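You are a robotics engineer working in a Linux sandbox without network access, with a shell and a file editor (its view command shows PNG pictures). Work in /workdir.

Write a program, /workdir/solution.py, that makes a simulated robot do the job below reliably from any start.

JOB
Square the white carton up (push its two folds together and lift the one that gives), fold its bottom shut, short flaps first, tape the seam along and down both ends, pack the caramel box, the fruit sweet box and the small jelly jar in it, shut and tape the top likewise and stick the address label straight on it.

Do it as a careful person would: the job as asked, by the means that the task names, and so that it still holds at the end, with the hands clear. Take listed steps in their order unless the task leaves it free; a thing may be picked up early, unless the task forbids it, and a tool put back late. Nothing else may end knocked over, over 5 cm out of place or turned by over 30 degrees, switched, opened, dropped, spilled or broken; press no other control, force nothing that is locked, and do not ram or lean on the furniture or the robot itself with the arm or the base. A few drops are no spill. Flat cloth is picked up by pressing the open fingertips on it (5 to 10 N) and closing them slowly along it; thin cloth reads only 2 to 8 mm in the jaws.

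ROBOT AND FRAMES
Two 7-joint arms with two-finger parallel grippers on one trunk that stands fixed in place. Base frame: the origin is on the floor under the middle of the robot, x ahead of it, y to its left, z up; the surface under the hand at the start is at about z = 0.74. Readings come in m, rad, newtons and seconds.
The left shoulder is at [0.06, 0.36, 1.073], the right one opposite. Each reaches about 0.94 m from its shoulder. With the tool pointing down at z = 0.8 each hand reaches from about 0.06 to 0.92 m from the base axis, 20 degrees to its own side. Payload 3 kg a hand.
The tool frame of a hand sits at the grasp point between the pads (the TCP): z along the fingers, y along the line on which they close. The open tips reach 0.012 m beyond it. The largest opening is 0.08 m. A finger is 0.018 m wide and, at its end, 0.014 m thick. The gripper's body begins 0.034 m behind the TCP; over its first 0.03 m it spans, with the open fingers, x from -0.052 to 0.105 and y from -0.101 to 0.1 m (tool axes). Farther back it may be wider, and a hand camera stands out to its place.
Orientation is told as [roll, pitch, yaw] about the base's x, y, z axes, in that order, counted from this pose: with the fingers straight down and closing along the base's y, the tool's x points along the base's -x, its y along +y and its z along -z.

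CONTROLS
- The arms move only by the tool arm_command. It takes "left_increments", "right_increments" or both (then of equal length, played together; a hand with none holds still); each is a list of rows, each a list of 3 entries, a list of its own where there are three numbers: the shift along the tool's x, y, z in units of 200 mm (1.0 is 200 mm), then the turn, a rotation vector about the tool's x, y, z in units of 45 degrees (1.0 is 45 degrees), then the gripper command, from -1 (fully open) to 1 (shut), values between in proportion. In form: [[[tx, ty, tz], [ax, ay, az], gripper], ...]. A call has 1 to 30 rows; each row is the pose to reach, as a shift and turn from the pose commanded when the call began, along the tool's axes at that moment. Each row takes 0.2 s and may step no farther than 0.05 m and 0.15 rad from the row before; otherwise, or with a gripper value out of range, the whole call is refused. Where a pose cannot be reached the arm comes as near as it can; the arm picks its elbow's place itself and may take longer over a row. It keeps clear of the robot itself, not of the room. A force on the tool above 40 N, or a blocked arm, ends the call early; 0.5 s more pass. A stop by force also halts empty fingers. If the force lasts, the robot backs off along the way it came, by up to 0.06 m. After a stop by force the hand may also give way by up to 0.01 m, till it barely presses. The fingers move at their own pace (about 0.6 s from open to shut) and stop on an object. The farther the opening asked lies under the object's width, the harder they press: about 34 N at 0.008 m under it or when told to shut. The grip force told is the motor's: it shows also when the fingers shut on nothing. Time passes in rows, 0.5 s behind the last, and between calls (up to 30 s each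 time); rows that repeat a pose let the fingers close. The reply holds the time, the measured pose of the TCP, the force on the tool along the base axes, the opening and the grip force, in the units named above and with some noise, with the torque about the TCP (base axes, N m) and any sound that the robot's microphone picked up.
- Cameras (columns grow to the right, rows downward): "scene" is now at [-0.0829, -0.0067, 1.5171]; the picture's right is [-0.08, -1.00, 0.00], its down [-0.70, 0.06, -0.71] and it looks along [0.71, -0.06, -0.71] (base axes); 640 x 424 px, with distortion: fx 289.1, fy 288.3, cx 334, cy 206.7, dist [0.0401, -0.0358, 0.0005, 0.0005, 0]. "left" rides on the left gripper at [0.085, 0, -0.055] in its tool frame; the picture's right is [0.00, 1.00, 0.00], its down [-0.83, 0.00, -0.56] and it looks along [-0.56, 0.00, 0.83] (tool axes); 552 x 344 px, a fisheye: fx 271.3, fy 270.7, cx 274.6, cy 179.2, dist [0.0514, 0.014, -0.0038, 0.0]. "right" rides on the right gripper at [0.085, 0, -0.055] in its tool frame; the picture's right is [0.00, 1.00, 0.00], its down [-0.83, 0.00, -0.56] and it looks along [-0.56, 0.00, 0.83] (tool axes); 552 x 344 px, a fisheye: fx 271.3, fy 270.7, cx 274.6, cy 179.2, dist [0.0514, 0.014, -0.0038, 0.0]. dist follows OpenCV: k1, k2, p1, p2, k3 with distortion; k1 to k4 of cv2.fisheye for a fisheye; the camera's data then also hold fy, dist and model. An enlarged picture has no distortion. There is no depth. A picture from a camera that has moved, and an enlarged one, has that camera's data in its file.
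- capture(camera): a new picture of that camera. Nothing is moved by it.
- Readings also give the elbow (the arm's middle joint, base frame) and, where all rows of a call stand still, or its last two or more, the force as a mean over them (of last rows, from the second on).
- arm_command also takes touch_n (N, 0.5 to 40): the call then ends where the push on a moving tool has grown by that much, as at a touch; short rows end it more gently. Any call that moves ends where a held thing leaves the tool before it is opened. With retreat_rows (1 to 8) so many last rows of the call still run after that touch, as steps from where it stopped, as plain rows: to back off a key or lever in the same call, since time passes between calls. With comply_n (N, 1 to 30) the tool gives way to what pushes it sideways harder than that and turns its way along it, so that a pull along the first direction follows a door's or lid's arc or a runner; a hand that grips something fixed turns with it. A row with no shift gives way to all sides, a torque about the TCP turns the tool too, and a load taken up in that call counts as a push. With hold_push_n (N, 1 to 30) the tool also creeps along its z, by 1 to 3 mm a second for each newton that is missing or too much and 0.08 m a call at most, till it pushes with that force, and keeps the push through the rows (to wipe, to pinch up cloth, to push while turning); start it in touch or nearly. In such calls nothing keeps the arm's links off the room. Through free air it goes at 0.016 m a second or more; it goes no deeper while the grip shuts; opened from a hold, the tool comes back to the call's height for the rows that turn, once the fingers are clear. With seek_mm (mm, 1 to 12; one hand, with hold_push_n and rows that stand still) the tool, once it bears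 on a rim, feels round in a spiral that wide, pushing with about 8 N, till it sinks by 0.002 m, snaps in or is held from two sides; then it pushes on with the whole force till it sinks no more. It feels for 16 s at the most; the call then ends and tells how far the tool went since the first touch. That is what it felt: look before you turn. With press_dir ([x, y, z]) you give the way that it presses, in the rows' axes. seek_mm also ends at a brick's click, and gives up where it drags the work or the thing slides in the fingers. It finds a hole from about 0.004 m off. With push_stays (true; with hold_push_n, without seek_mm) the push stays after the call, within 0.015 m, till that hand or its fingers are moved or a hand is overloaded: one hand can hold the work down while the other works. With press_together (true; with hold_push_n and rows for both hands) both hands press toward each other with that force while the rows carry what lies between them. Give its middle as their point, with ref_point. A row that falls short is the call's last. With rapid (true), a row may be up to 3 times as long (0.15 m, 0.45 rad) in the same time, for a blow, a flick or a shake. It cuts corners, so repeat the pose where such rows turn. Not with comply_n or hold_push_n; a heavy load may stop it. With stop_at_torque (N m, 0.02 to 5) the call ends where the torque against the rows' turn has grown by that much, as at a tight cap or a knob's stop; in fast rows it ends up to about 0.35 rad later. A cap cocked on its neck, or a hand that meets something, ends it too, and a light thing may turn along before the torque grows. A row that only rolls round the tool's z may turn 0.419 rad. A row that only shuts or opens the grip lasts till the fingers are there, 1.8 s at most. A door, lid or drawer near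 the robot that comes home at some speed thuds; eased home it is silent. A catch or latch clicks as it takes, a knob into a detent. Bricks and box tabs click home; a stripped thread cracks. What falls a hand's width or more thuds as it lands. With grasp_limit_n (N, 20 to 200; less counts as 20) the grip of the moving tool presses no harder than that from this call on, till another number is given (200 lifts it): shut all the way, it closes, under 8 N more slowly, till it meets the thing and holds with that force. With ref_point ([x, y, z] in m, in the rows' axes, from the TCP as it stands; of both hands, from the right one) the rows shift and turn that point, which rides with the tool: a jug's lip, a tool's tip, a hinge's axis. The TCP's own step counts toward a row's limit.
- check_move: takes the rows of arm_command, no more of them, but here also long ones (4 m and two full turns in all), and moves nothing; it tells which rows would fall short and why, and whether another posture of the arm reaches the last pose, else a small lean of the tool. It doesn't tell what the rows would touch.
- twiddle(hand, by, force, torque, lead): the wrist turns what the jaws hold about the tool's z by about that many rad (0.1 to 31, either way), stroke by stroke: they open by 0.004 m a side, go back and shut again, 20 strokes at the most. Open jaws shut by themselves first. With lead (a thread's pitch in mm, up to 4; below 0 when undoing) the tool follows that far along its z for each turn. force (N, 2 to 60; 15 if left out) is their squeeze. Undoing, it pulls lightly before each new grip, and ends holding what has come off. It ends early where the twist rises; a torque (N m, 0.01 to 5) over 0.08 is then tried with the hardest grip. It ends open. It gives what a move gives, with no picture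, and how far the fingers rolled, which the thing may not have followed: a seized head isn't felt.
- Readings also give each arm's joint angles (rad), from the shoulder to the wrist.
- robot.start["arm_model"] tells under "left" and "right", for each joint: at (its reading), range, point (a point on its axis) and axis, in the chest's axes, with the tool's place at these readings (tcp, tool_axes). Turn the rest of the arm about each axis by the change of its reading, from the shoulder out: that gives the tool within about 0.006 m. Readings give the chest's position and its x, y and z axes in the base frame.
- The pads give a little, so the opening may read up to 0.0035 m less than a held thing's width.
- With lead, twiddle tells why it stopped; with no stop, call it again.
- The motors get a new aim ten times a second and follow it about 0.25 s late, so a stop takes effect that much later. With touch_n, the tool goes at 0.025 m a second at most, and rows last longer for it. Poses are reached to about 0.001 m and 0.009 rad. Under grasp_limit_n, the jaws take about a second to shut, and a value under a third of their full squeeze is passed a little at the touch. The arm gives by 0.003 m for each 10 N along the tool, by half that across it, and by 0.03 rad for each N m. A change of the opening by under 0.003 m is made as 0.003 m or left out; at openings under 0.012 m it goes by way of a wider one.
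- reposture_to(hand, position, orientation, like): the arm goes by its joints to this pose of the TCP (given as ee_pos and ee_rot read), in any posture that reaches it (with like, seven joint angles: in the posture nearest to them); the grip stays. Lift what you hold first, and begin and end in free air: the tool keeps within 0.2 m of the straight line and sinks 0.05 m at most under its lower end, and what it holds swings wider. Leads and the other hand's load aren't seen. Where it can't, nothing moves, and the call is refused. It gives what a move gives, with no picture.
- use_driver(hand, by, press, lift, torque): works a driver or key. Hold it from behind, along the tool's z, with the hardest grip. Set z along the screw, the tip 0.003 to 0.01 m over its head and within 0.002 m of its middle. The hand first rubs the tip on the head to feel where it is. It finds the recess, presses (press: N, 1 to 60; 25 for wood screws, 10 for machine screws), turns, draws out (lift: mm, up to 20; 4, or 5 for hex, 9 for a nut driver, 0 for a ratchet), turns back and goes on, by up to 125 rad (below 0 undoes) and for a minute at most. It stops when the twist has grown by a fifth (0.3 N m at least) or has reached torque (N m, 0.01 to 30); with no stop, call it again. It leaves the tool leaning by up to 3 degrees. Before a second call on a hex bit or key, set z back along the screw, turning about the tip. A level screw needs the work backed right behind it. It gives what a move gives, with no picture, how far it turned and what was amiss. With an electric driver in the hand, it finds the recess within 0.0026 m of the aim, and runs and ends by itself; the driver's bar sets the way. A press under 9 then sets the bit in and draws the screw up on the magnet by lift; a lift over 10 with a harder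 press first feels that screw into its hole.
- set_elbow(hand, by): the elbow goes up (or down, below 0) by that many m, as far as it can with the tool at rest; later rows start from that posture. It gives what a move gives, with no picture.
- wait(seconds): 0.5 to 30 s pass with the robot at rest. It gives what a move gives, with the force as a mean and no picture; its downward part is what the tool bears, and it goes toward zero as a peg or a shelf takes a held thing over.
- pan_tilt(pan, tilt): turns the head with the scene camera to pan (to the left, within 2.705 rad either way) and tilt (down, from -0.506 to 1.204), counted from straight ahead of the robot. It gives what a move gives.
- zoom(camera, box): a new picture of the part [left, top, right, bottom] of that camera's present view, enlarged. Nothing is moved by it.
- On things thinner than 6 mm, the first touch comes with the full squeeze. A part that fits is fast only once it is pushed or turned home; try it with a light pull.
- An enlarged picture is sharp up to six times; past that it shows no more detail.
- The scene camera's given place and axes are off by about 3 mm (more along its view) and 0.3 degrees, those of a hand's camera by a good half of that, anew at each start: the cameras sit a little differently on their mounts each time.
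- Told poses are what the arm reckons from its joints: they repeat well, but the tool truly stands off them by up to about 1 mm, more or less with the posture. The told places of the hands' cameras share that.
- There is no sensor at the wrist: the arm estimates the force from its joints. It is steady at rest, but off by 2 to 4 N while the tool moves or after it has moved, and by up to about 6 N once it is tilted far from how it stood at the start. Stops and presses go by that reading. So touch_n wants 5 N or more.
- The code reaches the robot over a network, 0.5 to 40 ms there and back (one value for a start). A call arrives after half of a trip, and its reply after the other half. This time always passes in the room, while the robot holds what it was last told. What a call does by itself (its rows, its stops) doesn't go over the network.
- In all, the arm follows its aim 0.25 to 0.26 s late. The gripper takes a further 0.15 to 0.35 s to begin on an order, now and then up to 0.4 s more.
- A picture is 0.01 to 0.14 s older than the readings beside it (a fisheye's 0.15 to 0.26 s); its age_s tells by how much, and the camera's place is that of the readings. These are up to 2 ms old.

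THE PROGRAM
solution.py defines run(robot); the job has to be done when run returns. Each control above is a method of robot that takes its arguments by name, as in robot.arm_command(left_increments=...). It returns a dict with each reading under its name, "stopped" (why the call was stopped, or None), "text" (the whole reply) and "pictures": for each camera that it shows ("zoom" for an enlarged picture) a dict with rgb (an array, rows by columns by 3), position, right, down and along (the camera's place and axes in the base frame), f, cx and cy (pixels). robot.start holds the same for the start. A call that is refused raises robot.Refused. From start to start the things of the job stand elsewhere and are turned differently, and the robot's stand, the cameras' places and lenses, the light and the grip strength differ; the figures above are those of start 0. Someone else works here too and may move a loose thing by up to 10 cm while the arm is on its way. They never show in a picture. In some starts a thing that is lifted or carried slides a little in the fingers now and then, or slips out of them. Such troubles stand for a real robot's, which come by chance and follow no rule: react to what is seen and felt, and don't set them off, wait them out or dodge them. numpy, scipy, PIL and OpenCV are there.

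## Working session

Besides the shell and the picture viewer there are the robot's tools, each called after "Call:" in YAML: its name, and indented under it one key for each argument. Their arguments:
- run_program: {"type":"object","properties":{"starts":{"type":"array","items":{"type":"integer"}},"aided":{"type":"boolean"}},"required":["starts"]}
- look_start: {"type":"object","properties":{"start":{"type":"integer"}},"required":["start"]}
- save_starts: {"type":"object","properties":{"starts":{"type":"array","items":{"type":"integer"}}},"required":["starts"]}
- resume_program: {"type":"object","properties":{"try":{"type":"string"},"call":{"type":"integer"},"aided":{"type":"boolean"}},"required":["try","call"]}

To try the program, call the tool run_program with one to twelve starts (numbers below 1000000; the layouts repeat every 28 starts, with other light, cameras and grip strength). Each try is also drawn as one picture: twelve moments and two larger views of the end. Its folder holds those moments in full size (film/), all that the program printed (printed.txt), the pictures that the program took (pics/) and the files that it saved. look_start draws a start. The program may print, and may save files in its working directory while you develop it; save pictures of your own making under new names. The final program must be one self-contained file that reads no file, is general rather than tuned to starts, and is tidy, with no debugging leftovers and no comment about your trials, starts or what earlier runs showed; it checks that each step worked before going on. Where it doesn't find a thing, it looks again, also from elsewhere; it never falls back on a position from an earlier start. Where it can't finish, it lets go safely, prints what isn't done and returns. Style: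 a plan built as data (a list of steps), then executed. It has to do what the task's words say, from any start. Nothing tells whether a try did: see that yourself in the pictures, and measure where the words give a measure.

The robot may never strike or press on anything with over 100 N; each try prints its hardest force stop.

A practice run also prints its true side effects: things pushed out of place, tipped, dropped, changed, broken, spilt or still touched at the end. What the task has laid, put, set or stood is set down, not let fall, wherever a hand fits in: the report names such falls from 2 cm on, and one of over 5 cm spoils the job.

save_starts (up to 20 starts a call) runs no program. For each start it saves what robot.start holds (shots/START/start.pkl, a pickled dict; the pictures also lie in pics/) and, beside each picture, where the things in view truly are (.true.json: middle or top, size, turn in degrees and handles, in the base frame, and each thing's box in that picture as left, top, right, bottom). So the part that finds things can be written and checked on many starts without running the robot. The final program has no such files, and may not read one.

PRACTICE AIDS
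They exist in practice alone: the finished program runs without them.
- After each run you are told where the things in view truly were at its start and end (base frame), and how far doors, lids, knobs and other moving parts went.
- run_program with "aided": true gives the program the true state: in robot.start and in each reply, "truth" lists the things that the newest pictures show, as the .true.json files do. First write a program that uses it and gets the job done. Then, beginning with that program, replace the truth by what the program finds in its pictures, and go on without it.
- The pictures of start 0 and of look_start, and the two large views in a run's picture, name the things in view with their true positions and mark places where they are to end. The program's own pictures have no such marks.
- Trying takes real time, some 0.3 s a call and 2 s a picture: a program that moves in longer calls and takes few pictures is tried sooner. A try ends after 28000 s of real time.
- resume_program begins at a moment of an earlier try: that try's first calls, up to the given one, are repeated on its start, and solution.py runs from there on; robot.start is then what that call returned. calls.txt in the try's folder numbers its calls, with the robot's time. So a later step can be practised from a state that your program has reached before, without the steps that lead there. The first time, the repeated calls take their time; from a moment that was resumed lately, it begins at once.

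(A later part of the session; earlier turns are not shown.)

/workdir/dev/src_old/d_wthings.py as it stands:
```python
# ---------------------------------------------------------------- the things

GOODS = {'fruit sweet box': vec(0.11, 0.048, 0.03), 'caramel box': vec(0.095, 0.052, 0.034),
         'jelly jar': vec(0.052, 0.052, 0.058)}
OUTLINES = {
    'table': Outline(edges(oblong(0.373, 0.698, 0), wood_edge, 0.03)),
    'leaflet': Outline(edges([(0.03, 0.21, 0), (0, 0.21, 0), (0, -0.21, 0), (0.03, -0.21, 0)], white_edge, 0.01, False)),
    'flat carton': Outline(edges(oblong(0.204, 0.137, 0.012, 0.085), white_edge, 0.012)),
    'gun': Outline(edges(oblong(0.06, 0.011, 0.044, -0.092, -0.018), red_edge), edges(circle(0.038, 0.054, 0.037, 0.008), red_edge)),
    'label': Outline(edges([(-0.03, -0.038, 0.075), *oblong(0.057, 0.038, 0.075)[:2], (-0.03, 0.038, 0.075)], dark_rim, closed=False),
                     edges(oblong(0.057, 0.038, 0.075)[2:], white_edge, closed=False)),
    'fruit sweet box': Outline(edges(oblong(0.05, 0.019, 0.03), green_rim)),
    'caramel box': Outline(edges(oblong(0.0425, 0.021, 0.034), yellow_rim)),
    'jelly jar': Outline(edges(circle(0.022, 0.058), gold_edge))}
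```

```bash
cd /workdir && cat src/e_paths.py src/d_wthings.py
```

```text
# ---------------------------------------------------------------- paths of the hands

TIP, TIP_HALF, TIP_THICK = 0.012, 0.0088, 0.014
GUN_GRIP = Pose((-0.041, -0.018, 0.029), axes(vec(sin(25), 0, -cos(25)), X), 0.045)
GUN_ROLLER, GUN_HUB = vec(0.141, -0.05, 0.029), vec(0.037, 0.008, 0.054)
GUN_BALLS = [*((0.037 + 0.026 * cos(a), 0.008 + 0.026 * sin(a), 0.029, 0.034) for a in range(0, 360, 72)),
             (0.125, -0.04, 0.029, 0.03), (-0.138, -0.018, 0.029, 0.02), (-0.1, -0.018, 0.029, 0.02)]
ROLLER, TAIL = 0.0125, 0.055    # the roller's radius; how far the tape runs down each end
ROLLER_PUSH = (9, 6.5, 5.6)    # how hard the roller presses, in N: less the farther it is to the side of the jaws
PUSH_GIVE, TWIST_GIVE = 0.0004, 2.5    # how far arm and grip yield: m for each N, degrees for each N m
LABEL_ASIDE = 0.042    # how far from the seam the label's middle lies


def leaning(toward, deg, camera):
    """Tool axes with the fingers down and the wrist leaning toward a level direction."""
    return axes(-Z * cos(deg) - toward * sin(deg), camera)


def tip_at(point, R, way, opening=0.0):
    """The hand whose fingertips, pressing this way, just touch the point."""
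    return Pose(point - R @ vec(np.sign(R[:, 0] @ way) * TIP_HALF, 0, TIP), R, opening)


def drag_paths(pose, goal, point, opening=0.06):
    """The open fingertips come down on this point of a thing and take it to the goal."""
    touches = [tip_at(vec(*point), leaning(out, lean, -out), -Z, opening)
               for lean in (0, 25) for a in range(0, 360, 45) for out in [turn(Z, a) @ X]]
    return [[pose @ t + Z * 0.16, pose @ t + Z * 0.003, goal @ t + Z * 0.003, goal @ t + Z * 0.16] for t in touches]


def backstop(flat, angle):
    """The left hand at the left fold of the lying carton, leaning away once that is well open."""
    u = flat.R[:, 0]
    return tip_at(flat.at(FOLDS[0] - 0.026, 0, 0), leaning(-u, 8 if angle < 45 else 25, -u), -Z)


def lifted_fold(flat, angle):
    """The right hand at the right fold, with the short wall raised so far."""
    u = flat.R[:, 0]
    return tip_at(flat.at(LONG + 2 * WIDE * cos(angle), 0, CARD + 2 * WIDE * sin(angle)), leaning(u, 25, -u), -u)


def opening_paths(flat, angle=FLAT):
    before, aside = lifted_fold(flat, angle) + flat.R[:, 0] * 0.012, backstop(flat, 90) - flat.R[:, 0] * 0.2 + Z * 0.15
    return {'left': [[backstop(flat, angle) + Z * 0.1, *(backstop(flat, a) + Z * 0.006 for a in [angle] + [90] * 9), aside]],
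            'right': [[before + Z * 0.1, before + Z * 0.006, *(lifted_fold(flat, a) for a in steps(angle + 6, 134, 8)),
                       lifted_fold(flat, 134) - flat.R[:, 0] * 0.03]]}


def on_tube(flat, angle, toward):
    """The open hand on the upper wall of the lying carton."""
    out = turn(Z, toward) @ flat.R[:, 0]
    return tip_at(flat.at(0.095 + 2 * WIDE * cos(angle), 0, 2 * CARD + 2 * WIDE * sin(angle)), leaning(out, 10, out), -Z, 0.06)


def stand_up_path(flat, angle, goal, hand, slant):
    """Pinches the upper flap of the lying carton and stands the carton at the goal with that flap up."""
    u, w, _ = flat.R.T
    middle = flat.at(WIDE * cos(angle), 0, CARD + WIDE * sin(angle))
    pinch = Pose(flat.at(2 * WIDE * cos(angle), 0.02 - HIGH - FLAP, 1.5 * CARD + 2 * WIDE * sin(angle)),
                 turn(Z, SIDE[hand] * slant) @ axes(w, SIDE[hand] * u), 0.04)
    shift, swing = vec(*goal[:2], TABLE + HIGH + FLAP) - middle, wrap(goal[2] - heading(u))
    carry = [pinch.jaws(0).turned(turn(Z, swing * k) @ turn(u, -90 * k), middle) + shift * k + Z * (0.085 - 0.05 * k ** 4)
             for k in steps(0, 1, 0.04)]
    return [pinch - w * 0.06, pinch, *carry, carry[-1] - Z * 0.03]


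def stand_up_paths(flat, angle, goal, hand):
    return [stand_up_path(flat, angle, goal, hand, slant) for slant in (0, 15, -15)]


def push_paths(carton, goal, out):
    """The open fingertips push on the wall that faces this way, in the carton's axes, till the carton stands at the goal."""
    point = out * vec(LONG + CARD, WIDE + CARD, 0) + Z * max(0.075, carton.height - 0.09)
    styles = ((0, 1), (0, -1)) if carton.long == 90 and carton.height < point[2] + 0.04 else ((45, 1), (70, -1))
    touches = [tip_at(point, leaning(out, lean, camera * out), -out, 0.08) for lean, camera in styles]
    start, end, off = laid(*carton.place), laid(*goal), out * 0.04 + Z * 0.02
    return [[start @ (touch + off), start @ touch, end @ touch, end @ (touch + off)] for touch in touches]


def on_flap(hinge, out, angle, reach, R, corners):
    """The open hand with these corners of its fingertips on the outside of a flap that is folded so far."""
    along, normal = Z * cos(angle) - out * sin(angle), out * cos(angle) + Z * sin(angle)
    corners = np.array(corners) @ R.T
    return Pose(hinge + along * (reach - corners.mean(0) @ along) + normal * (CARD / 2 - (corners @ normal).min()), R, 0.08)


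def short_flap_path(carton, hand, camera):
    out = SIDE[hand] * carton.u
    R = leaning(out, 10, camera * carton.w)
    inward = -np.sign(R[:, 1] @ out)
    hinge = carton.at(SIDE[hand] * (LONG + CARD / 2), -camera * 0.026, -1.5 * CARD)
    arc = [on_flap(hinge, out, a, np.interp(a, [90, 130, 160], [0.05, 0.042, 0.034]), R,
                   [(0, inward * y, TIP) for y in (0.04, 0.04 + TIP_THICK)]) for a in steps(0, 180, 5)]
    return [arc[0] + out * 0.025] + arc


def short_flap_paths(carton):
    """Both hands have their cameras on the same side, or they would push the carton out of square."""
    return {hand: [short_flap_path(carton, hand, camera) for camera in (1, -1)] for hand in HANDS} | {'alike': True}


def long_flap_path(carton, hand, lean, camera):
    out = -SIDE[hand] * carton.w
    R = leaning(out, lean, camera * out)
    arc = [on_flap(carton.at(0, 0, -CARD / 2) + out * (WIDE + CARD / 2), out, a, 0.047, R, [(x, 0, TIP) for x in (-TIP_HALF, TIP_HALF)])
           for a in steps(0, 92, 5)]
    return [arc[0] + out * 0.025] + arc


def long_flap_paths(carton):
    return {hand: [long_flap_path(carton, hand, *style) for style in ((0, 1), (15, 1), (30, 1), (45, -1))] for hand in HANDS}


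def straddle_path(carton):
    """The open left hand comes down on both long flaps."""
    hold = tip_at(carton.at(-0.08, 0, 0), leaning(-carton.u, 20, -carton.u), -Z, 0.08)
    return [hold + Z * 0.08, hold]


def steady_paths(carton):
    """The left hand comes down on the far edge of the top, beside the gun's way."""
    holds = [tip_at(carton.at(along, 0.068, 0), leaning(out, lean, camera * out), -Z, 0.045)
             for along, toward, lean, camera in ((-0.08, 0, 15, 1), (-0.08, 0, 35, 1), (-0.08, 0, 60, -1), (-0.08, 30, 60, -1),
                                                 (0.04, 0, 15, 1), (0.04, 30, 65, -1))
             for out in [turn(Z, toward) @ carton.w]]
    return [[hold + Z * 0.025, hold] for hold in holds]


def tape_legs(carton, grip, effort=1.0):
    """The gun hand's way: to the right wall, up it, on to the top, along the seam, down the left wall to the cut, and off."""
    def gun(along, height, tilt, facing=None):
        roller, R = carton.at(along, 0, height), axes(-carton.w, carton.u * cos(tilt) - Z * sin(tilt))
        hand = Pose(roller - R @ GUN_ROLLER, R) @ grip.jaws(0)
        if facing is None:
            return hand
        way = -carton.u * cos(facing) - Z * sin(facing)
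        lever = np.cross(roller - hand.p, way) @ carton.w
        force = effort * np.interp(abs(lever), (0.07, 0.11, 0.16), ROLLER_PUSH)
        return hand.turned(turn(carton.w, TWIST_GIVE * lever * force), hand.p) + way * PUSH_GIVE * force

    wall, top = LONG + CARD + ROLLER, ROLLER
    return [[gun(wall + 0.03, -TAIL, 115), gun(wall + 0.006, -TAIL, 115)],
            [gun(wall, -TAIL, 115, 0), gun(wall, -0.002, 115, 0), gun(wall - 0.005, top + 0.002, 115), gun(LONG, top + 0.002, 115)],
            [gun(LONG, top, 115, 90), gun(0.04, top, 115, 90), gun(0.04, top + 0.001, 115)],
            [*(gun(0.04 - 0.13 * k, top, 115 - 80 * k, 90) for k in steps(0, 1, 0.034)), gun(-LONG - 0.008, top, 35, 90),
             gun(-wall - 0.008, 0.007, 35), gun(-wall - 0.008, -0.005, 35)],
            [gun(-wall, -0.005, 35, 180), *(gun(-wall, -TAIL, tilt, 180) for tilt in steps(35, 60, 2))],
            [gun(-wall - 0.035, -TAIL, 60)]]


def flip_keys(carton, out):
    """The middle of the grip on the short wall that faces this way, and gap, rise, slant and roll through a flip."""
    wall = carton.pose.p - Z * (CARD / 2 + HIGH + 0.014) + out * (LONG + CARD)
    up, down = TABLE + 0.18 - wall[2], TABLE + CARD / 2 + HIGH + 0.014 - wall[2]
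    return wall, ([(0.025, 0, 18, 0)] + [(0, up * k, 18 * (1 - k), 0) for k in steps(0, 1, 0.125)]
                  + [(0, up, 0, roll) for roll in steps(5, 180, 5)]
                  + [(0, up + (down - up) * k, 25 * k, 180) for k in steps(0.1, 1, 0.1)] + [(0.03, down, 25, 180)])


def driver_path(carton, sense):
    """The open left hand, which turns the carton over."""
    wall, keys = flip_keys(carton, -carton.u)
    level = Pose(wall - carton.u * TIP, axes(carton.u, -Z), 0.08)
    return [level.turned(turn(carton.u, sense * roll), wall).turned(turn(carton.w, slant), wall + Z * TIP_HALF)
            - carton.u * gap + Z * rise for gap, rise, slant, roll in keys]


def pivot_path(carton, swing):
    """The shut right hand, on one corner of whose fingers the carton turns."""
    u = carton.u
    wall, keys = flip_keys(carton, u)
    R = turn(u, swing) @ turn(Z, -8) @ leaning(u, 43, u)
    pivot = tip_at(wall + Z * 0.009, R, -u) + R[:, 1] * np.sign(R[:, 1] @ u) * TIP_THICK
    return [pivot + u * gap + Z * rise for gap, rise, _, _ in keys]


def flip_paths(carton):
    return {'left': [driver_path(carton, sense) for sense in (1, -1)], 'right': [pivot_path(carton, swing) for swing in (0, 20, -20, 35)]}


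def goods_grip(name, pitch=0, roll=0, offset=0.0, play=0.02):
    _, width, height = GOODS[name]
    return Pose((offset, 0, height - (0.005 if name == JAR else 0.002)), turn(X, roll) @ turn(Y, pitch) @ DOWN, width + play)


# Where each of the goods goes on the carton's floor, how far it is tilted on the way so that the hand fits in, and its grip.
Berth = namedtuple('Berth', 'place tilt detour grip')
BERTHS = {CARAMEL: Berth((0.029, 0.035, 90), -11, 0, goods_grip(CARAMEL, offset=-0.008)),
          FRUIT: Berth((-0.036, -0.026, -90), 20, -0.006, goods_grip(FRUIT)),
          JAR: Berth((0.02, -0.046, -90), -9, 0.006, goods_grip(JAR, pitch=-22))}


def packing_path(carton, name, grip):
    place, tilt, detour, _ = BERTHS[name]
    rest = laid(*carton.place) @ Pose((*place[:2], 2 * CARD), turn(Z, place[2]))
    goal = (rest @ grip.jaws(0)).turned(turn(carton.w, tilt), rest.p + carton.u * np.sign(tilt) * GOODS[name][1] / 2)
    entry, aside = goal + carton.u * detour, -0.012 * rest.R[:, 0]
    return [entry + aside + Z * 0.24, entry + aside + Z * 0.17, entry + Z * 0.15, entry + Z * 0.008, goal + Z * 0.007, goal]


# Ways to pinch the label: the side on which the hand's camera is, and how far the hand is turned in the plane of its pads.
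PINCHES = [(side, swivel) for swivel in (0, 30, -30, 50) for side in (1, -1)]


def pinching(slope, style):
    """Tool axes with which the label runs down from the pads at this slope."""
    return axes(vec(cos(slope), 0, -sin(slope)), style[0] * Y) @ turn(Y, style[1])


def pinch_path(label, style):
    """The open fingers go round the free end of the label and lift it; shut, they draw it off the feeder."""
    pinch = label @ Pose((-0.048, 0, 0.077), pinching(35, style), 0.03)
    return [pinch + label.R @ vec(x, 0, z) for x, z in ((-0.06, 0.11), (-0.04, 0.01), (0, 0), (0.004, 0.016), (-0.06, 0.11))]


def label_path(goal, style):
    """Lays the label, far end first, so that its middle comes to lie at the goal."""
    def down(angle):
        return vec(cos(angle), 0, -sin(angle))

    lay = [goal @ Pose(0.055 * X - 0.038 * (down(far) + down(middle)) - 0.029 * down(near), pinching(near, style))
           for far, middle, near in ((53, 48, 35), (25, 48, 45), (0, 40, 52), (0, 20, 58), (0, 4, 62))]
    return [lay[0] + Z * 0.05, *lay, lay[-1] - goal.R @ (0.05 * down(62) + 0.025 * X)]


def label_paths(carton, style):
    return [label_path(carton.pose @ Pose((0, LABEL_ASIDE, 0), turn(Z, yaw)), style) for yaw in (0, 180)]


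# ---------------------------------------------------------------- the things
# The carton's axes are u (along its long walls, to the right), w (level, away from the robot) and up.

LONG, WIDE, HIGH, FLAP, CARD = 0.12, 0.085, 0.053, 0.086, 0.0035    # half lengths of the walls; flap; thickness
FOLDS = (-0.122, 0.292)     # where the flat carton ends along u
FLAT = 2    # the angle of its short walls as it comes
CARAMEL, FRUIT, JAR = 'caramel box', 'fruit sweet box', 'jelly jar'
GOODS = {CARAMEL: vec(0.095, 0.052, 0.034), FRUIT: vec(0.11, 0.048, 0.03), JAR: vec(0.052, 0.052, 0.058)}


def block(x, y, z):
    """The box that spans these three ranges."""
    return Box(np.mean([x, y, z], 1), np.eye(3), np.ptp([x, y, z], axis=1) / 2)


def goods_blocks(name):
    length, width, height = GOODS[name]
    return [block((-length / 2, length / 2), (-width / 2, width / 2), (0, height))]


# Each thing that lies on the table: its outline, the turns and the grid to search with, and the blocks that it fills.
Thing = namedtuple('Thing', 'outline yaws cell blocks')
THINGS = {
    'table': Thing(
        Outline(edges(oblong(0.373, 0.698, 0), wood_edge, 0.03)), range(-25, 26), 0.008,
        [block((-0.378, 0.4), (-0.7, 0.7), (-0.7, 0)), block((0.19, 0.4), (-0.7, 0.7), (0, 0.34)),
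         block((0.4, 1), (-2, 2), (-0.7, 2)), block((-2, 1), (-2, -0.98), (-0.7, 2))]),
    'leaflet': Thing(
        Outline(edges([(0.03, 0.21, 0), (0, 0.21, 0), (0, -0.21, 0), (0.03, -0.21, 0)], white_edge, 0.01, False)),
        range(-44, 45, 2), 0.005, [block((0.033 * i, 0.2), (-0.21, 0.21), (0, 0.067 * (i + 1))) for i in range(4)]),
    'flat carton': Thing(
        Outline(edges([(0.2875, -0.139, 0.0135), (0.2875, 0.139, 0.0135), (0.05, 0.139, 0.012), (-0.119, 0.139, 0.0035),
                       (-0.119, -0.139, 0.0035), (0.05, -0.139, 0.012)], white_edge, 0.012)),
        range(-140, -39, 2), 0.006, [block(FOLDS, (-0.139, 0.139), (0, 0.014))]),
    'tape gun': Thing(
        Outline(edges(oblong(0.06, 0.011, 0.044, -0.092, -0.018), red_edge), edges(circle(0.038, 0.054, 0.037, 0.008), red_edge)),
        range(-75, 76, 3), 0.003,
        [block((-0.154, -0.017), (-0.031, -0.005), (0, 0.048)), block((-0.017, 0.091), (-0.05, 0.063), (0, 0.058)),
         block((0.091, 0.154), (-0.063, -0.01), (0, 0.058))]),
    'label': Thing(
        Outline(edges([(-0.03, -0.038, 0.075), *oblong(0.057, 0.038, 0.075)[:2], (-0.03, 0.038, 0.075)], dark_rim, closed=False),
                edges(oblong(0.057, 0.038, 0.075)[2:], white_edge, closed=False)),
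        range(-76, 77, 4), 0.003,
        [block((-0.034, 0.086), (-0.061, 0.061), (0, 0.076)), block((-0.057, 0), (-0.038, 0.038), (0.07, 0.076))]),
    FRUIT: Thing(Outline(edges(oblong(0.05, 0.019, 0.03), green_rim)), range(0, 180, 5), 0.003, goods_blocks(FRUIT)),
    CARAMEL: Thing(Outline(edges(oblong(0.0425, 0.021, 0.034), yellow_rim)), range(0, 180, 5), 0.003, goods_blocks(CARAMEL)),
    JAR: Thing(Outline(edges(circle(0.022, 0.058), gold_edge)), [0], 0.003, goods_blocks(JAR))}


def placed(blocks, pose):
    return [Box(pose.at(*box.c), pose.R @ box.R, box.half) for box in blocks]


def prism(corner, a, b, c):
    """The six sides of a slanted block."""
    return [(corner + shift * k, p, q) for shift, p, q in ((a, b, c), (b, a, c), (c, a, b)) for k in (0, 1)]


def lying_tube(x, y, yaw, angle):
    """The opened carton on its front wall, with the short walls at this angle to it."""
    pose = laid(x, y, yaw)
    u, w, _ = pose.R.T
    half = LONG + CARD / sin(max(angle, 60))
    return Panels(prism(pose.at(-half, -HIGH - FLAP + 0.001, 0), 2 * half * u, 2 * (HIGH + FLAP - 0.001) * w,
                        2 * WIDE * (u * cos(angle) + Z * sin(angle)) + 2 * CARD * Z))


class Carton:
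    """The carton as it stands: its place, its height when shut, and how far its upper flaps are folded."""

    def __init__(self, place, height, short=0.0, long=0.0):
        self.place, self.height, self.short, self.long = vec(*place), height, short, long
        self.pose = laid(*place) + Z * height
        self.at = self.pose.at
        self.u, self.w, _ = self.pose.R.T

    def changed(self, **changes):
        return Carton(**dict(place=self.place, height=self.height, short=self.short, long=self.long) | changes)

    def panels(self, x, y, yaw, skew=0.0, *bends):
        """Its outline at another place, out of square by so much, and with each flap bent a little further."""
        top = laid(x, y, yaw) + Z * self.height
        u, w = top.R[:, 0], turn(Z, skew) @ top.R[:, 1]
        a, b = u * (LONG + CARD), w * (WIDE + CARD)
        panels = prism(top.p - a - b - Z * CARD / 2, 2 * a, 2 * b, Z * (CARD - self.height))
        hinges = [(s * u, LONG, w * WIDE, 1.5, self.short) for s in (-1, 1)] + [(s * w, WIDE, u * LONG, 0.5, self.long) for s in (-1, 1)]
        for (out, reach, half, layers, angle), bend in zip(hinges, bends or [0] * 4):
            along = Z * cos(angle + bend) - out * sin(angle + bend)
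            outside = out * cos(angle + bend) + Z * sin(angle + bend)
            panels.append((top.p + out * reach + (out / 2 + outside / 2 - Z * layers) * CARD - half, 2 * half, along * FLAP))
        return Panels(panels)

    def blocks(self):
        """Its walls and flaps, and its middle once the short flaps are down."""
        panels = self.panels(*self.place).panels
        return [Box(corner + (a + b) / 2, axes(np.cross(a, b), a), (norm(a) / 2, norm(b) / 2, 0))
                for corner, a, b in (panels if self.short else np.delete(panels, 4, 0))]
```

```bash
cd /workdir && cat src/f_job.py
```

```text
# ---------------------------------------------------------------- finding and handling things

BOTTOM_UP, UPRIGHT = 2 * HIGH + FLAP + CARD / 2, 2 * HIGH + CARD    # heights of the carton

# What can be carried: its width in the jaws, the grip that it bears, the turn after which it looks the same, balls that cover it.
Load = namedtuple('Load', 'width force period balls')
LOADS = {name: Load(width - 0.002, 20, 30 if name == JAR else 180,
                    [(x, 0, height / 2 + 0.008, width / 2 + 0.006) for x in np.linspace(-1, 1, 3) * (length - width) / 2])
         for name, (length, width, height) in GOODS.items()}
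LOADS['tape gun'] = Load(0.022, 200, 360, GUN_BALLS)


def carried(balls, grip):
    return [(*grip.inverse().at(*ball[:3]), ball[3]) for ball in balls]


class Job:
    """What is known of the things on the table, and the ways of finding and handling them."""

    def __init__(self, robot):
        self.rig = Rig(robot)
        self.places = {}
        self.carton = None
        self.held = {}
        self.layout = None
        self.bench = None
        self.pinch = None
        self.tries = 0

    def note(self, name, place):
        self.places[name] = vec(*place)
        self.rig.room[name] = placed(THINGS[name].blocks, laid(*place))

    def note_tube(self, x, y, yaw, angle):
        self.places['tube'] = vec(x, y, yaw, angle)
        self.rig.room['carton'] = placed([block((-0.135, 0.13 + 2 * WIDE * max(0, cos(angle))), (-0.14, 0.14), (0, 0.18))], laid(x, y, yaw))

    def note_carton(self, **changes):
        self.carton = self.carton.changed(**changes)
        self.rig.room['carton'] = self.carton.blocks()

    def find(self, name, views, area, sure=0.45):
        """Looks for a thing within an area of these views; tells whether it is there."""
        thing = THINGS[name]
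        others = [box for n in THINGS if n not in (name, 'table') for box in self.rig.room.get(n, [])]
        place, score, view = max(((*spot(view, thing.outline, area, thing.yaws, thing.cell, others), view) for view in views),
                                 key=lambda found: found[1])
        place, share = fit([view], lambda *at: thing.outline.moved(laid(*at)), place, vec(0.01, 0.01, 5))
        self.log('find', name, place, score, share)
        if score < sure or share < 0.4:
            return False
        self.note(name, place)
        return True

    def log(self, *words):
        pass

    def search(self, *names):
        """Looks for things all over the table: with the head first, then with the hands."""
        rig = self.rig
        rig.park(*HANDS)
        whole = rig.view('scene')
        if 'table' not in self.places and not self.find('table', [whole], Box((0.88, 0, 0), np.eye(3), (0.2, 0.4, 0)), 0.3):
            raise Failed('the table is not to be seen')
        table = laid(*self.places['table'])
        for name in names:
            rig.room.pop(name, None)

        def vantages():
            yield [whole] + [rig.view('scene', [table.at(*p) for p in oblong(0.33, 0.45, 0, -0.07, y)]) for y in (0.25, -0.25)]
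            for y in (0.45, 0.15, -0.15, -0.45):
                yield self.look_at(table.at(-0.15, y, 0), [HANDS[y < 0]])

        for views in vantages():
            names = [name for name in names if not self.find(name, views, Box(
                table.at(0.1 if name == 'leaflet' else -0.1, 0, 0), table.R, (0.16 if name == 'leaflet' else 0.28, 0.68, 0)))]
            if not names:
                return
        raise Failed('the %s is not to be seen' % names[0])

    def look_at(self, target, hands):
        """Views of the target from above, by those of the hands that get there, or else by the head."""
        rig, cameras = self.rig, []
        for hand in sorted(hands, key=lambda hand: norm(rig.pose(hand).p - target)):
            outs = [turn(Z, -SIDE[hand] * a) @ X for a in (140, 110, 170, 80)]
            with suppress(Unreachable):
                rig.approach(hand, [[Pose(target + out * 0.139 + Z * 0.277, axes(-Z, out), 0.08)] for out in outs], dislike=0.15)
                cameras.append(hand)
        return [rig.view(camera) for camera in sorted(cameras) or ['scene']]

    def reach_for(self, hand, name, paths, dislike=0.0):
        """Takes the hand to a thing and looks at it from there, till it lies as expected; gives the path that was chosen."""
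        for _ in range(4):
            expected = self.places[name]
            index = self.rig.approach(hand, paths(laid(*expected)), [name], dislike)
            if not self.find(name, [self.rig.view(hand)], Box((*expected[:2], 0), np.eye(3), (0.13, 0.13, 0))):
                self.search(name)
                continue
            swing = wrap(self.places[name][2] - expected[2], 180) * (name != JAR)
            self.note(name, (*self.places[name][:2], expected[2] + swing))
            if norm(self.places[name][:2] - expected[:2]) < 0.025 and abs(swing) < 8:
                return index, paths(laid(*self.places[name]))[index]
        raise Failed('the %s does not stay where it is' % name)

    def measure(self, views, place, doubt):
        """The carton's place near this one according to the views, and the share of its outline that they show there."""
        values, share = fit(views, self.carton.panels, [*place, 0, 0, 0, 0, 0], vec(doubt, doubt, 400 * doubt, 4, 4, 4, 4, 4), 0.008 + 0.8 * doubt)
        self.log('sight' if doubt > 0.01 else 'confirm', values, share)
        return values[:3], share

    def sight(self, hands=HANDS):
        """Measures where the standing carton is, and pushes it back if it has left the place chosen for it."""
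        rig = self.rig
        for tried in range(5):
            views = self.look_at(self.carton.at(0, 0, -0.03), hands)
            place, share = self.measure(views, self.carton.place, 0.02)
            if share < 0.75:
                place, share = max((place, share), self.measure(views, hunt(views[0], self.carton.panels, place), 0.02), key=lambda found: found[1])
            if share < 0.52:
                rig.park(*HANDS)
                self.note_carton(place=hunt(rig.view('scene'), self.carton.panels, self.carton.place))
                continue
            self.note_carton(place=place)
            if norm((place - self.bench) / (1, 1, 250)) < 0.025 + 0.005 * tried or not self.push_carton():
                return views
        raise Failed('the carton does not stand as it should')

    def push_carton(self):
        """Pushes the standing carton toward its place, away from the table's edge first; tells whether a hand could do so."""
        rig, pushed = self.rig, False
        u, w, _ = laid(*self.bench).R.T
        ahead = [(along * ((laid(*self.bench).p - self.carton.pose.p) @ along), along, axis) for along, axis in ((u, X), (w, Y))]
        for shift, along, axis in sorted(ahead, key=lambda option: -option[0][0]):
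            goal = vec(*(self.carton.pose.p + shift)[:2], self.bench[2])
            if norm((goal - self.carton.place) / (1, 1, 250)) > 0.012:
                paths = push_paths(self.carton, goal, -np.sign(shift @ along) * axis)
                with suppress(Failed):
                    hand, index = rig.approach_either(paths, ['carton', 'pushed'])
                    *push, away = paths[index]
                    rig.move(hand, *push, step=0.005, touch_n=12)
                    self.log('pushed', hand, shift)
                    rig.move(hand, rig.pose(hand) + (away.p - push[-1].p))
                    self.note_carton(place=goal)
                    pushed = True
        return pushed

    def confirm(self, views):
        """Makes sure from these views that the carton still stands where it was measured, and gives its place in them."""
        place, share = self.measure(views, self.carton.place, 0.005)
        if share < 0.4 or norm(place[:2] - self.carton.place[:2]) > 0.012:
            raise Failed('the carton has moved')
        return place

    def close_in(self, paths):
        """Takes both hands to the carton; gives the path that each of them is to follow."""
        self.sight()
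        chosen = self.rig.approach_both(paths(self.carton), ['carton'])
        self.confirm([self.rig.view(camera) for camera in (*HANDS, 'scene')])
        return chosen

    def lower(self, hand, goal, beyond=0.0, force=8):
        """Lowers the hand to the goal or till it touches; tells how far above the goal it ended."""
        rig = self.rig
        if rig.pose(hand).p[2] < goal.p[2] + 0.012 or not rig.move(hand, goal + Z * 0.01, step=0.005, touch_n=12):
            rig.move(hand, goal - Z * beyond, step=0.0013, touch_n=force)
        return rig.pose(hand).p[2] - goal.p[2]

    def rise(self, hand, by):
        self.rig.move(hand, self.rig.pose(hand) + Z * by)

    def drag(self, hand, path, force):
        """Presses the fingertips on a thing and slides it along over the table."""
        rig, (_, start, end, away) = self.rig, path
        rig.move(hand, start + Z * 0.015)
        self.lower(hand, start, 0.012, 6)
        rig.press(hand, [rig.pose(hand)] * 4, -Z, force)
        rig.press(hand, [start, *between([start, end], 0.006, 0.03)], -Z, force)
        rig.move(hand, away)

    def slide(self, hand, name, goal, point, force):
        """Drags a thing by this point of it till it lies at the goal."""
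        for tried in range(5):
            _, path = self.reach_for(hand, name, lambda pose: drag_paths(pose, laid(*goal), point), 0.02)
            if norm(path[2].p - path[1].p) < 0.008 + 0.002 * tried and abs(wrap(self.places[name][2] - goal[2])) < 3 + tried:
                return
            self.drag(hand, path, force)
            self.note(name, goal)
        raise Failed('the %s does not slide along' % name)

    def take(self, hand, name, grips, dislike=0.0, skews=(0,)):
        """Picks a thing up with one of these grips; jaws that come down askew turn it as they shut."""
        rig, (width, force, period, balls) = self.rig, LOADS[name]
        choices = [(grip, grip.turned(turn(Z, spin + skew), 0).jaws(0.08 if skew else grip.opening))
                   for skew in skews for grip in grips for spin in range(0, 360, period)]
        for _ in range(4):
            index, (over, grip) = self.reach_for(hand, name, lambda pose: [[above(pose @ g), pose @ g] for _, g in choices], dislike)
            rig.move(hand, over, between([over, grip], 0.011)[4])
            if self.lower(hand, grip) < 0.004:
                rig.jaws(hand, 0, grasp_limit_n=force)
                if abs(rig.width(hand) - width) < 0.007:
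                    lost = rig.move(hand, grip.jaws(0) + Z * 0.01, over.jaws(0), step=0.01)
                    if not lost and abs(rig.width(hand) - width) < 0.007:
                        del rig.room[name]
                        self.held[hand] = name, choices[index][0]
                        rig.load[hand] = carried(balls, choices[index][0])
                        return
            rig.jaws(hand, grip.opening)
            rig.move(hand, over)
        raise Failed('the %s cannot be gripped' % name)

    def check_hold(self, hand):
        name, _ = self.held[hand]
        self.rig.view(hand)
        if abs(self.rig.width(hand) - LOADS[name].width) > 0.01:
            self.let_go(hand, 0.08)
            self.search(name)
            raise Failed('the %s has slipped out of the hand' % name)

    def back_off(self):
        """Lifts the hands clear of whatever they are near, takes them aside, and looks for what they have lost."""
        rig = self.rig
        hands = sorted(HANDS, key=lambda hand: -rig.pose(hand).p[2])
        for hand, _ in product(hands, range(6)):
            with suppress(Failed):
                if rig.clearance(hand, rig.joints(hand)[None], ['arm'])[0] < 0.02:
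                    rig.move(hand, rig.pose(hand) + Z * 0.05, step=0.005, touch_n=15)
        for hand in hands * 2:
            with suppress(Failed):
                rig.park(hand)
        for hand in list(self.held):
            with suppress(Failed):
                self.check_hold(hand)

    def give_up(self):
        """Sets down what the hands hold, each thing where it was taken from."""
        for hand, (name, _) in list(self.held.items()):
            with suppress(Failed):
                self.put(hand, [self.places[name] + Z * spin for spin in range(0, 360, 90)])
        self.back_off()

    def let_go(self, hand, opening):
        self.rig.jaws(hand, opening)
        self.rig.load[hand] = []
        del self.held[hand]

    def put(self, hand, places):
        """Sets what the hand holds down at one of these places on the table."""
        name, grip = self.held[hand]
        paths = [[above(goal), goal + Z * 0.012] for place in places for goal in [laid(*place) @ grip.jaws(0)]]
        index = self.rig.approach(hand, paths, dislike=0.02)
        over, near = paths[index]
        self.check_hold(hand)
        self.rig.move(hand, near, step=0.01)
        self.lower(hand, near - Z * 0.012, 0.001)
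        self.let_go(hand, grip.opening)
        self.note(name, places[index])
        self.rig.move(hand, over.jaws(grip.opening))


def above(grip):
    """Where a hand waits before it goes to this grip."""
    return grip + unit(Z - grip.R[:, 2]) * 0.1
```

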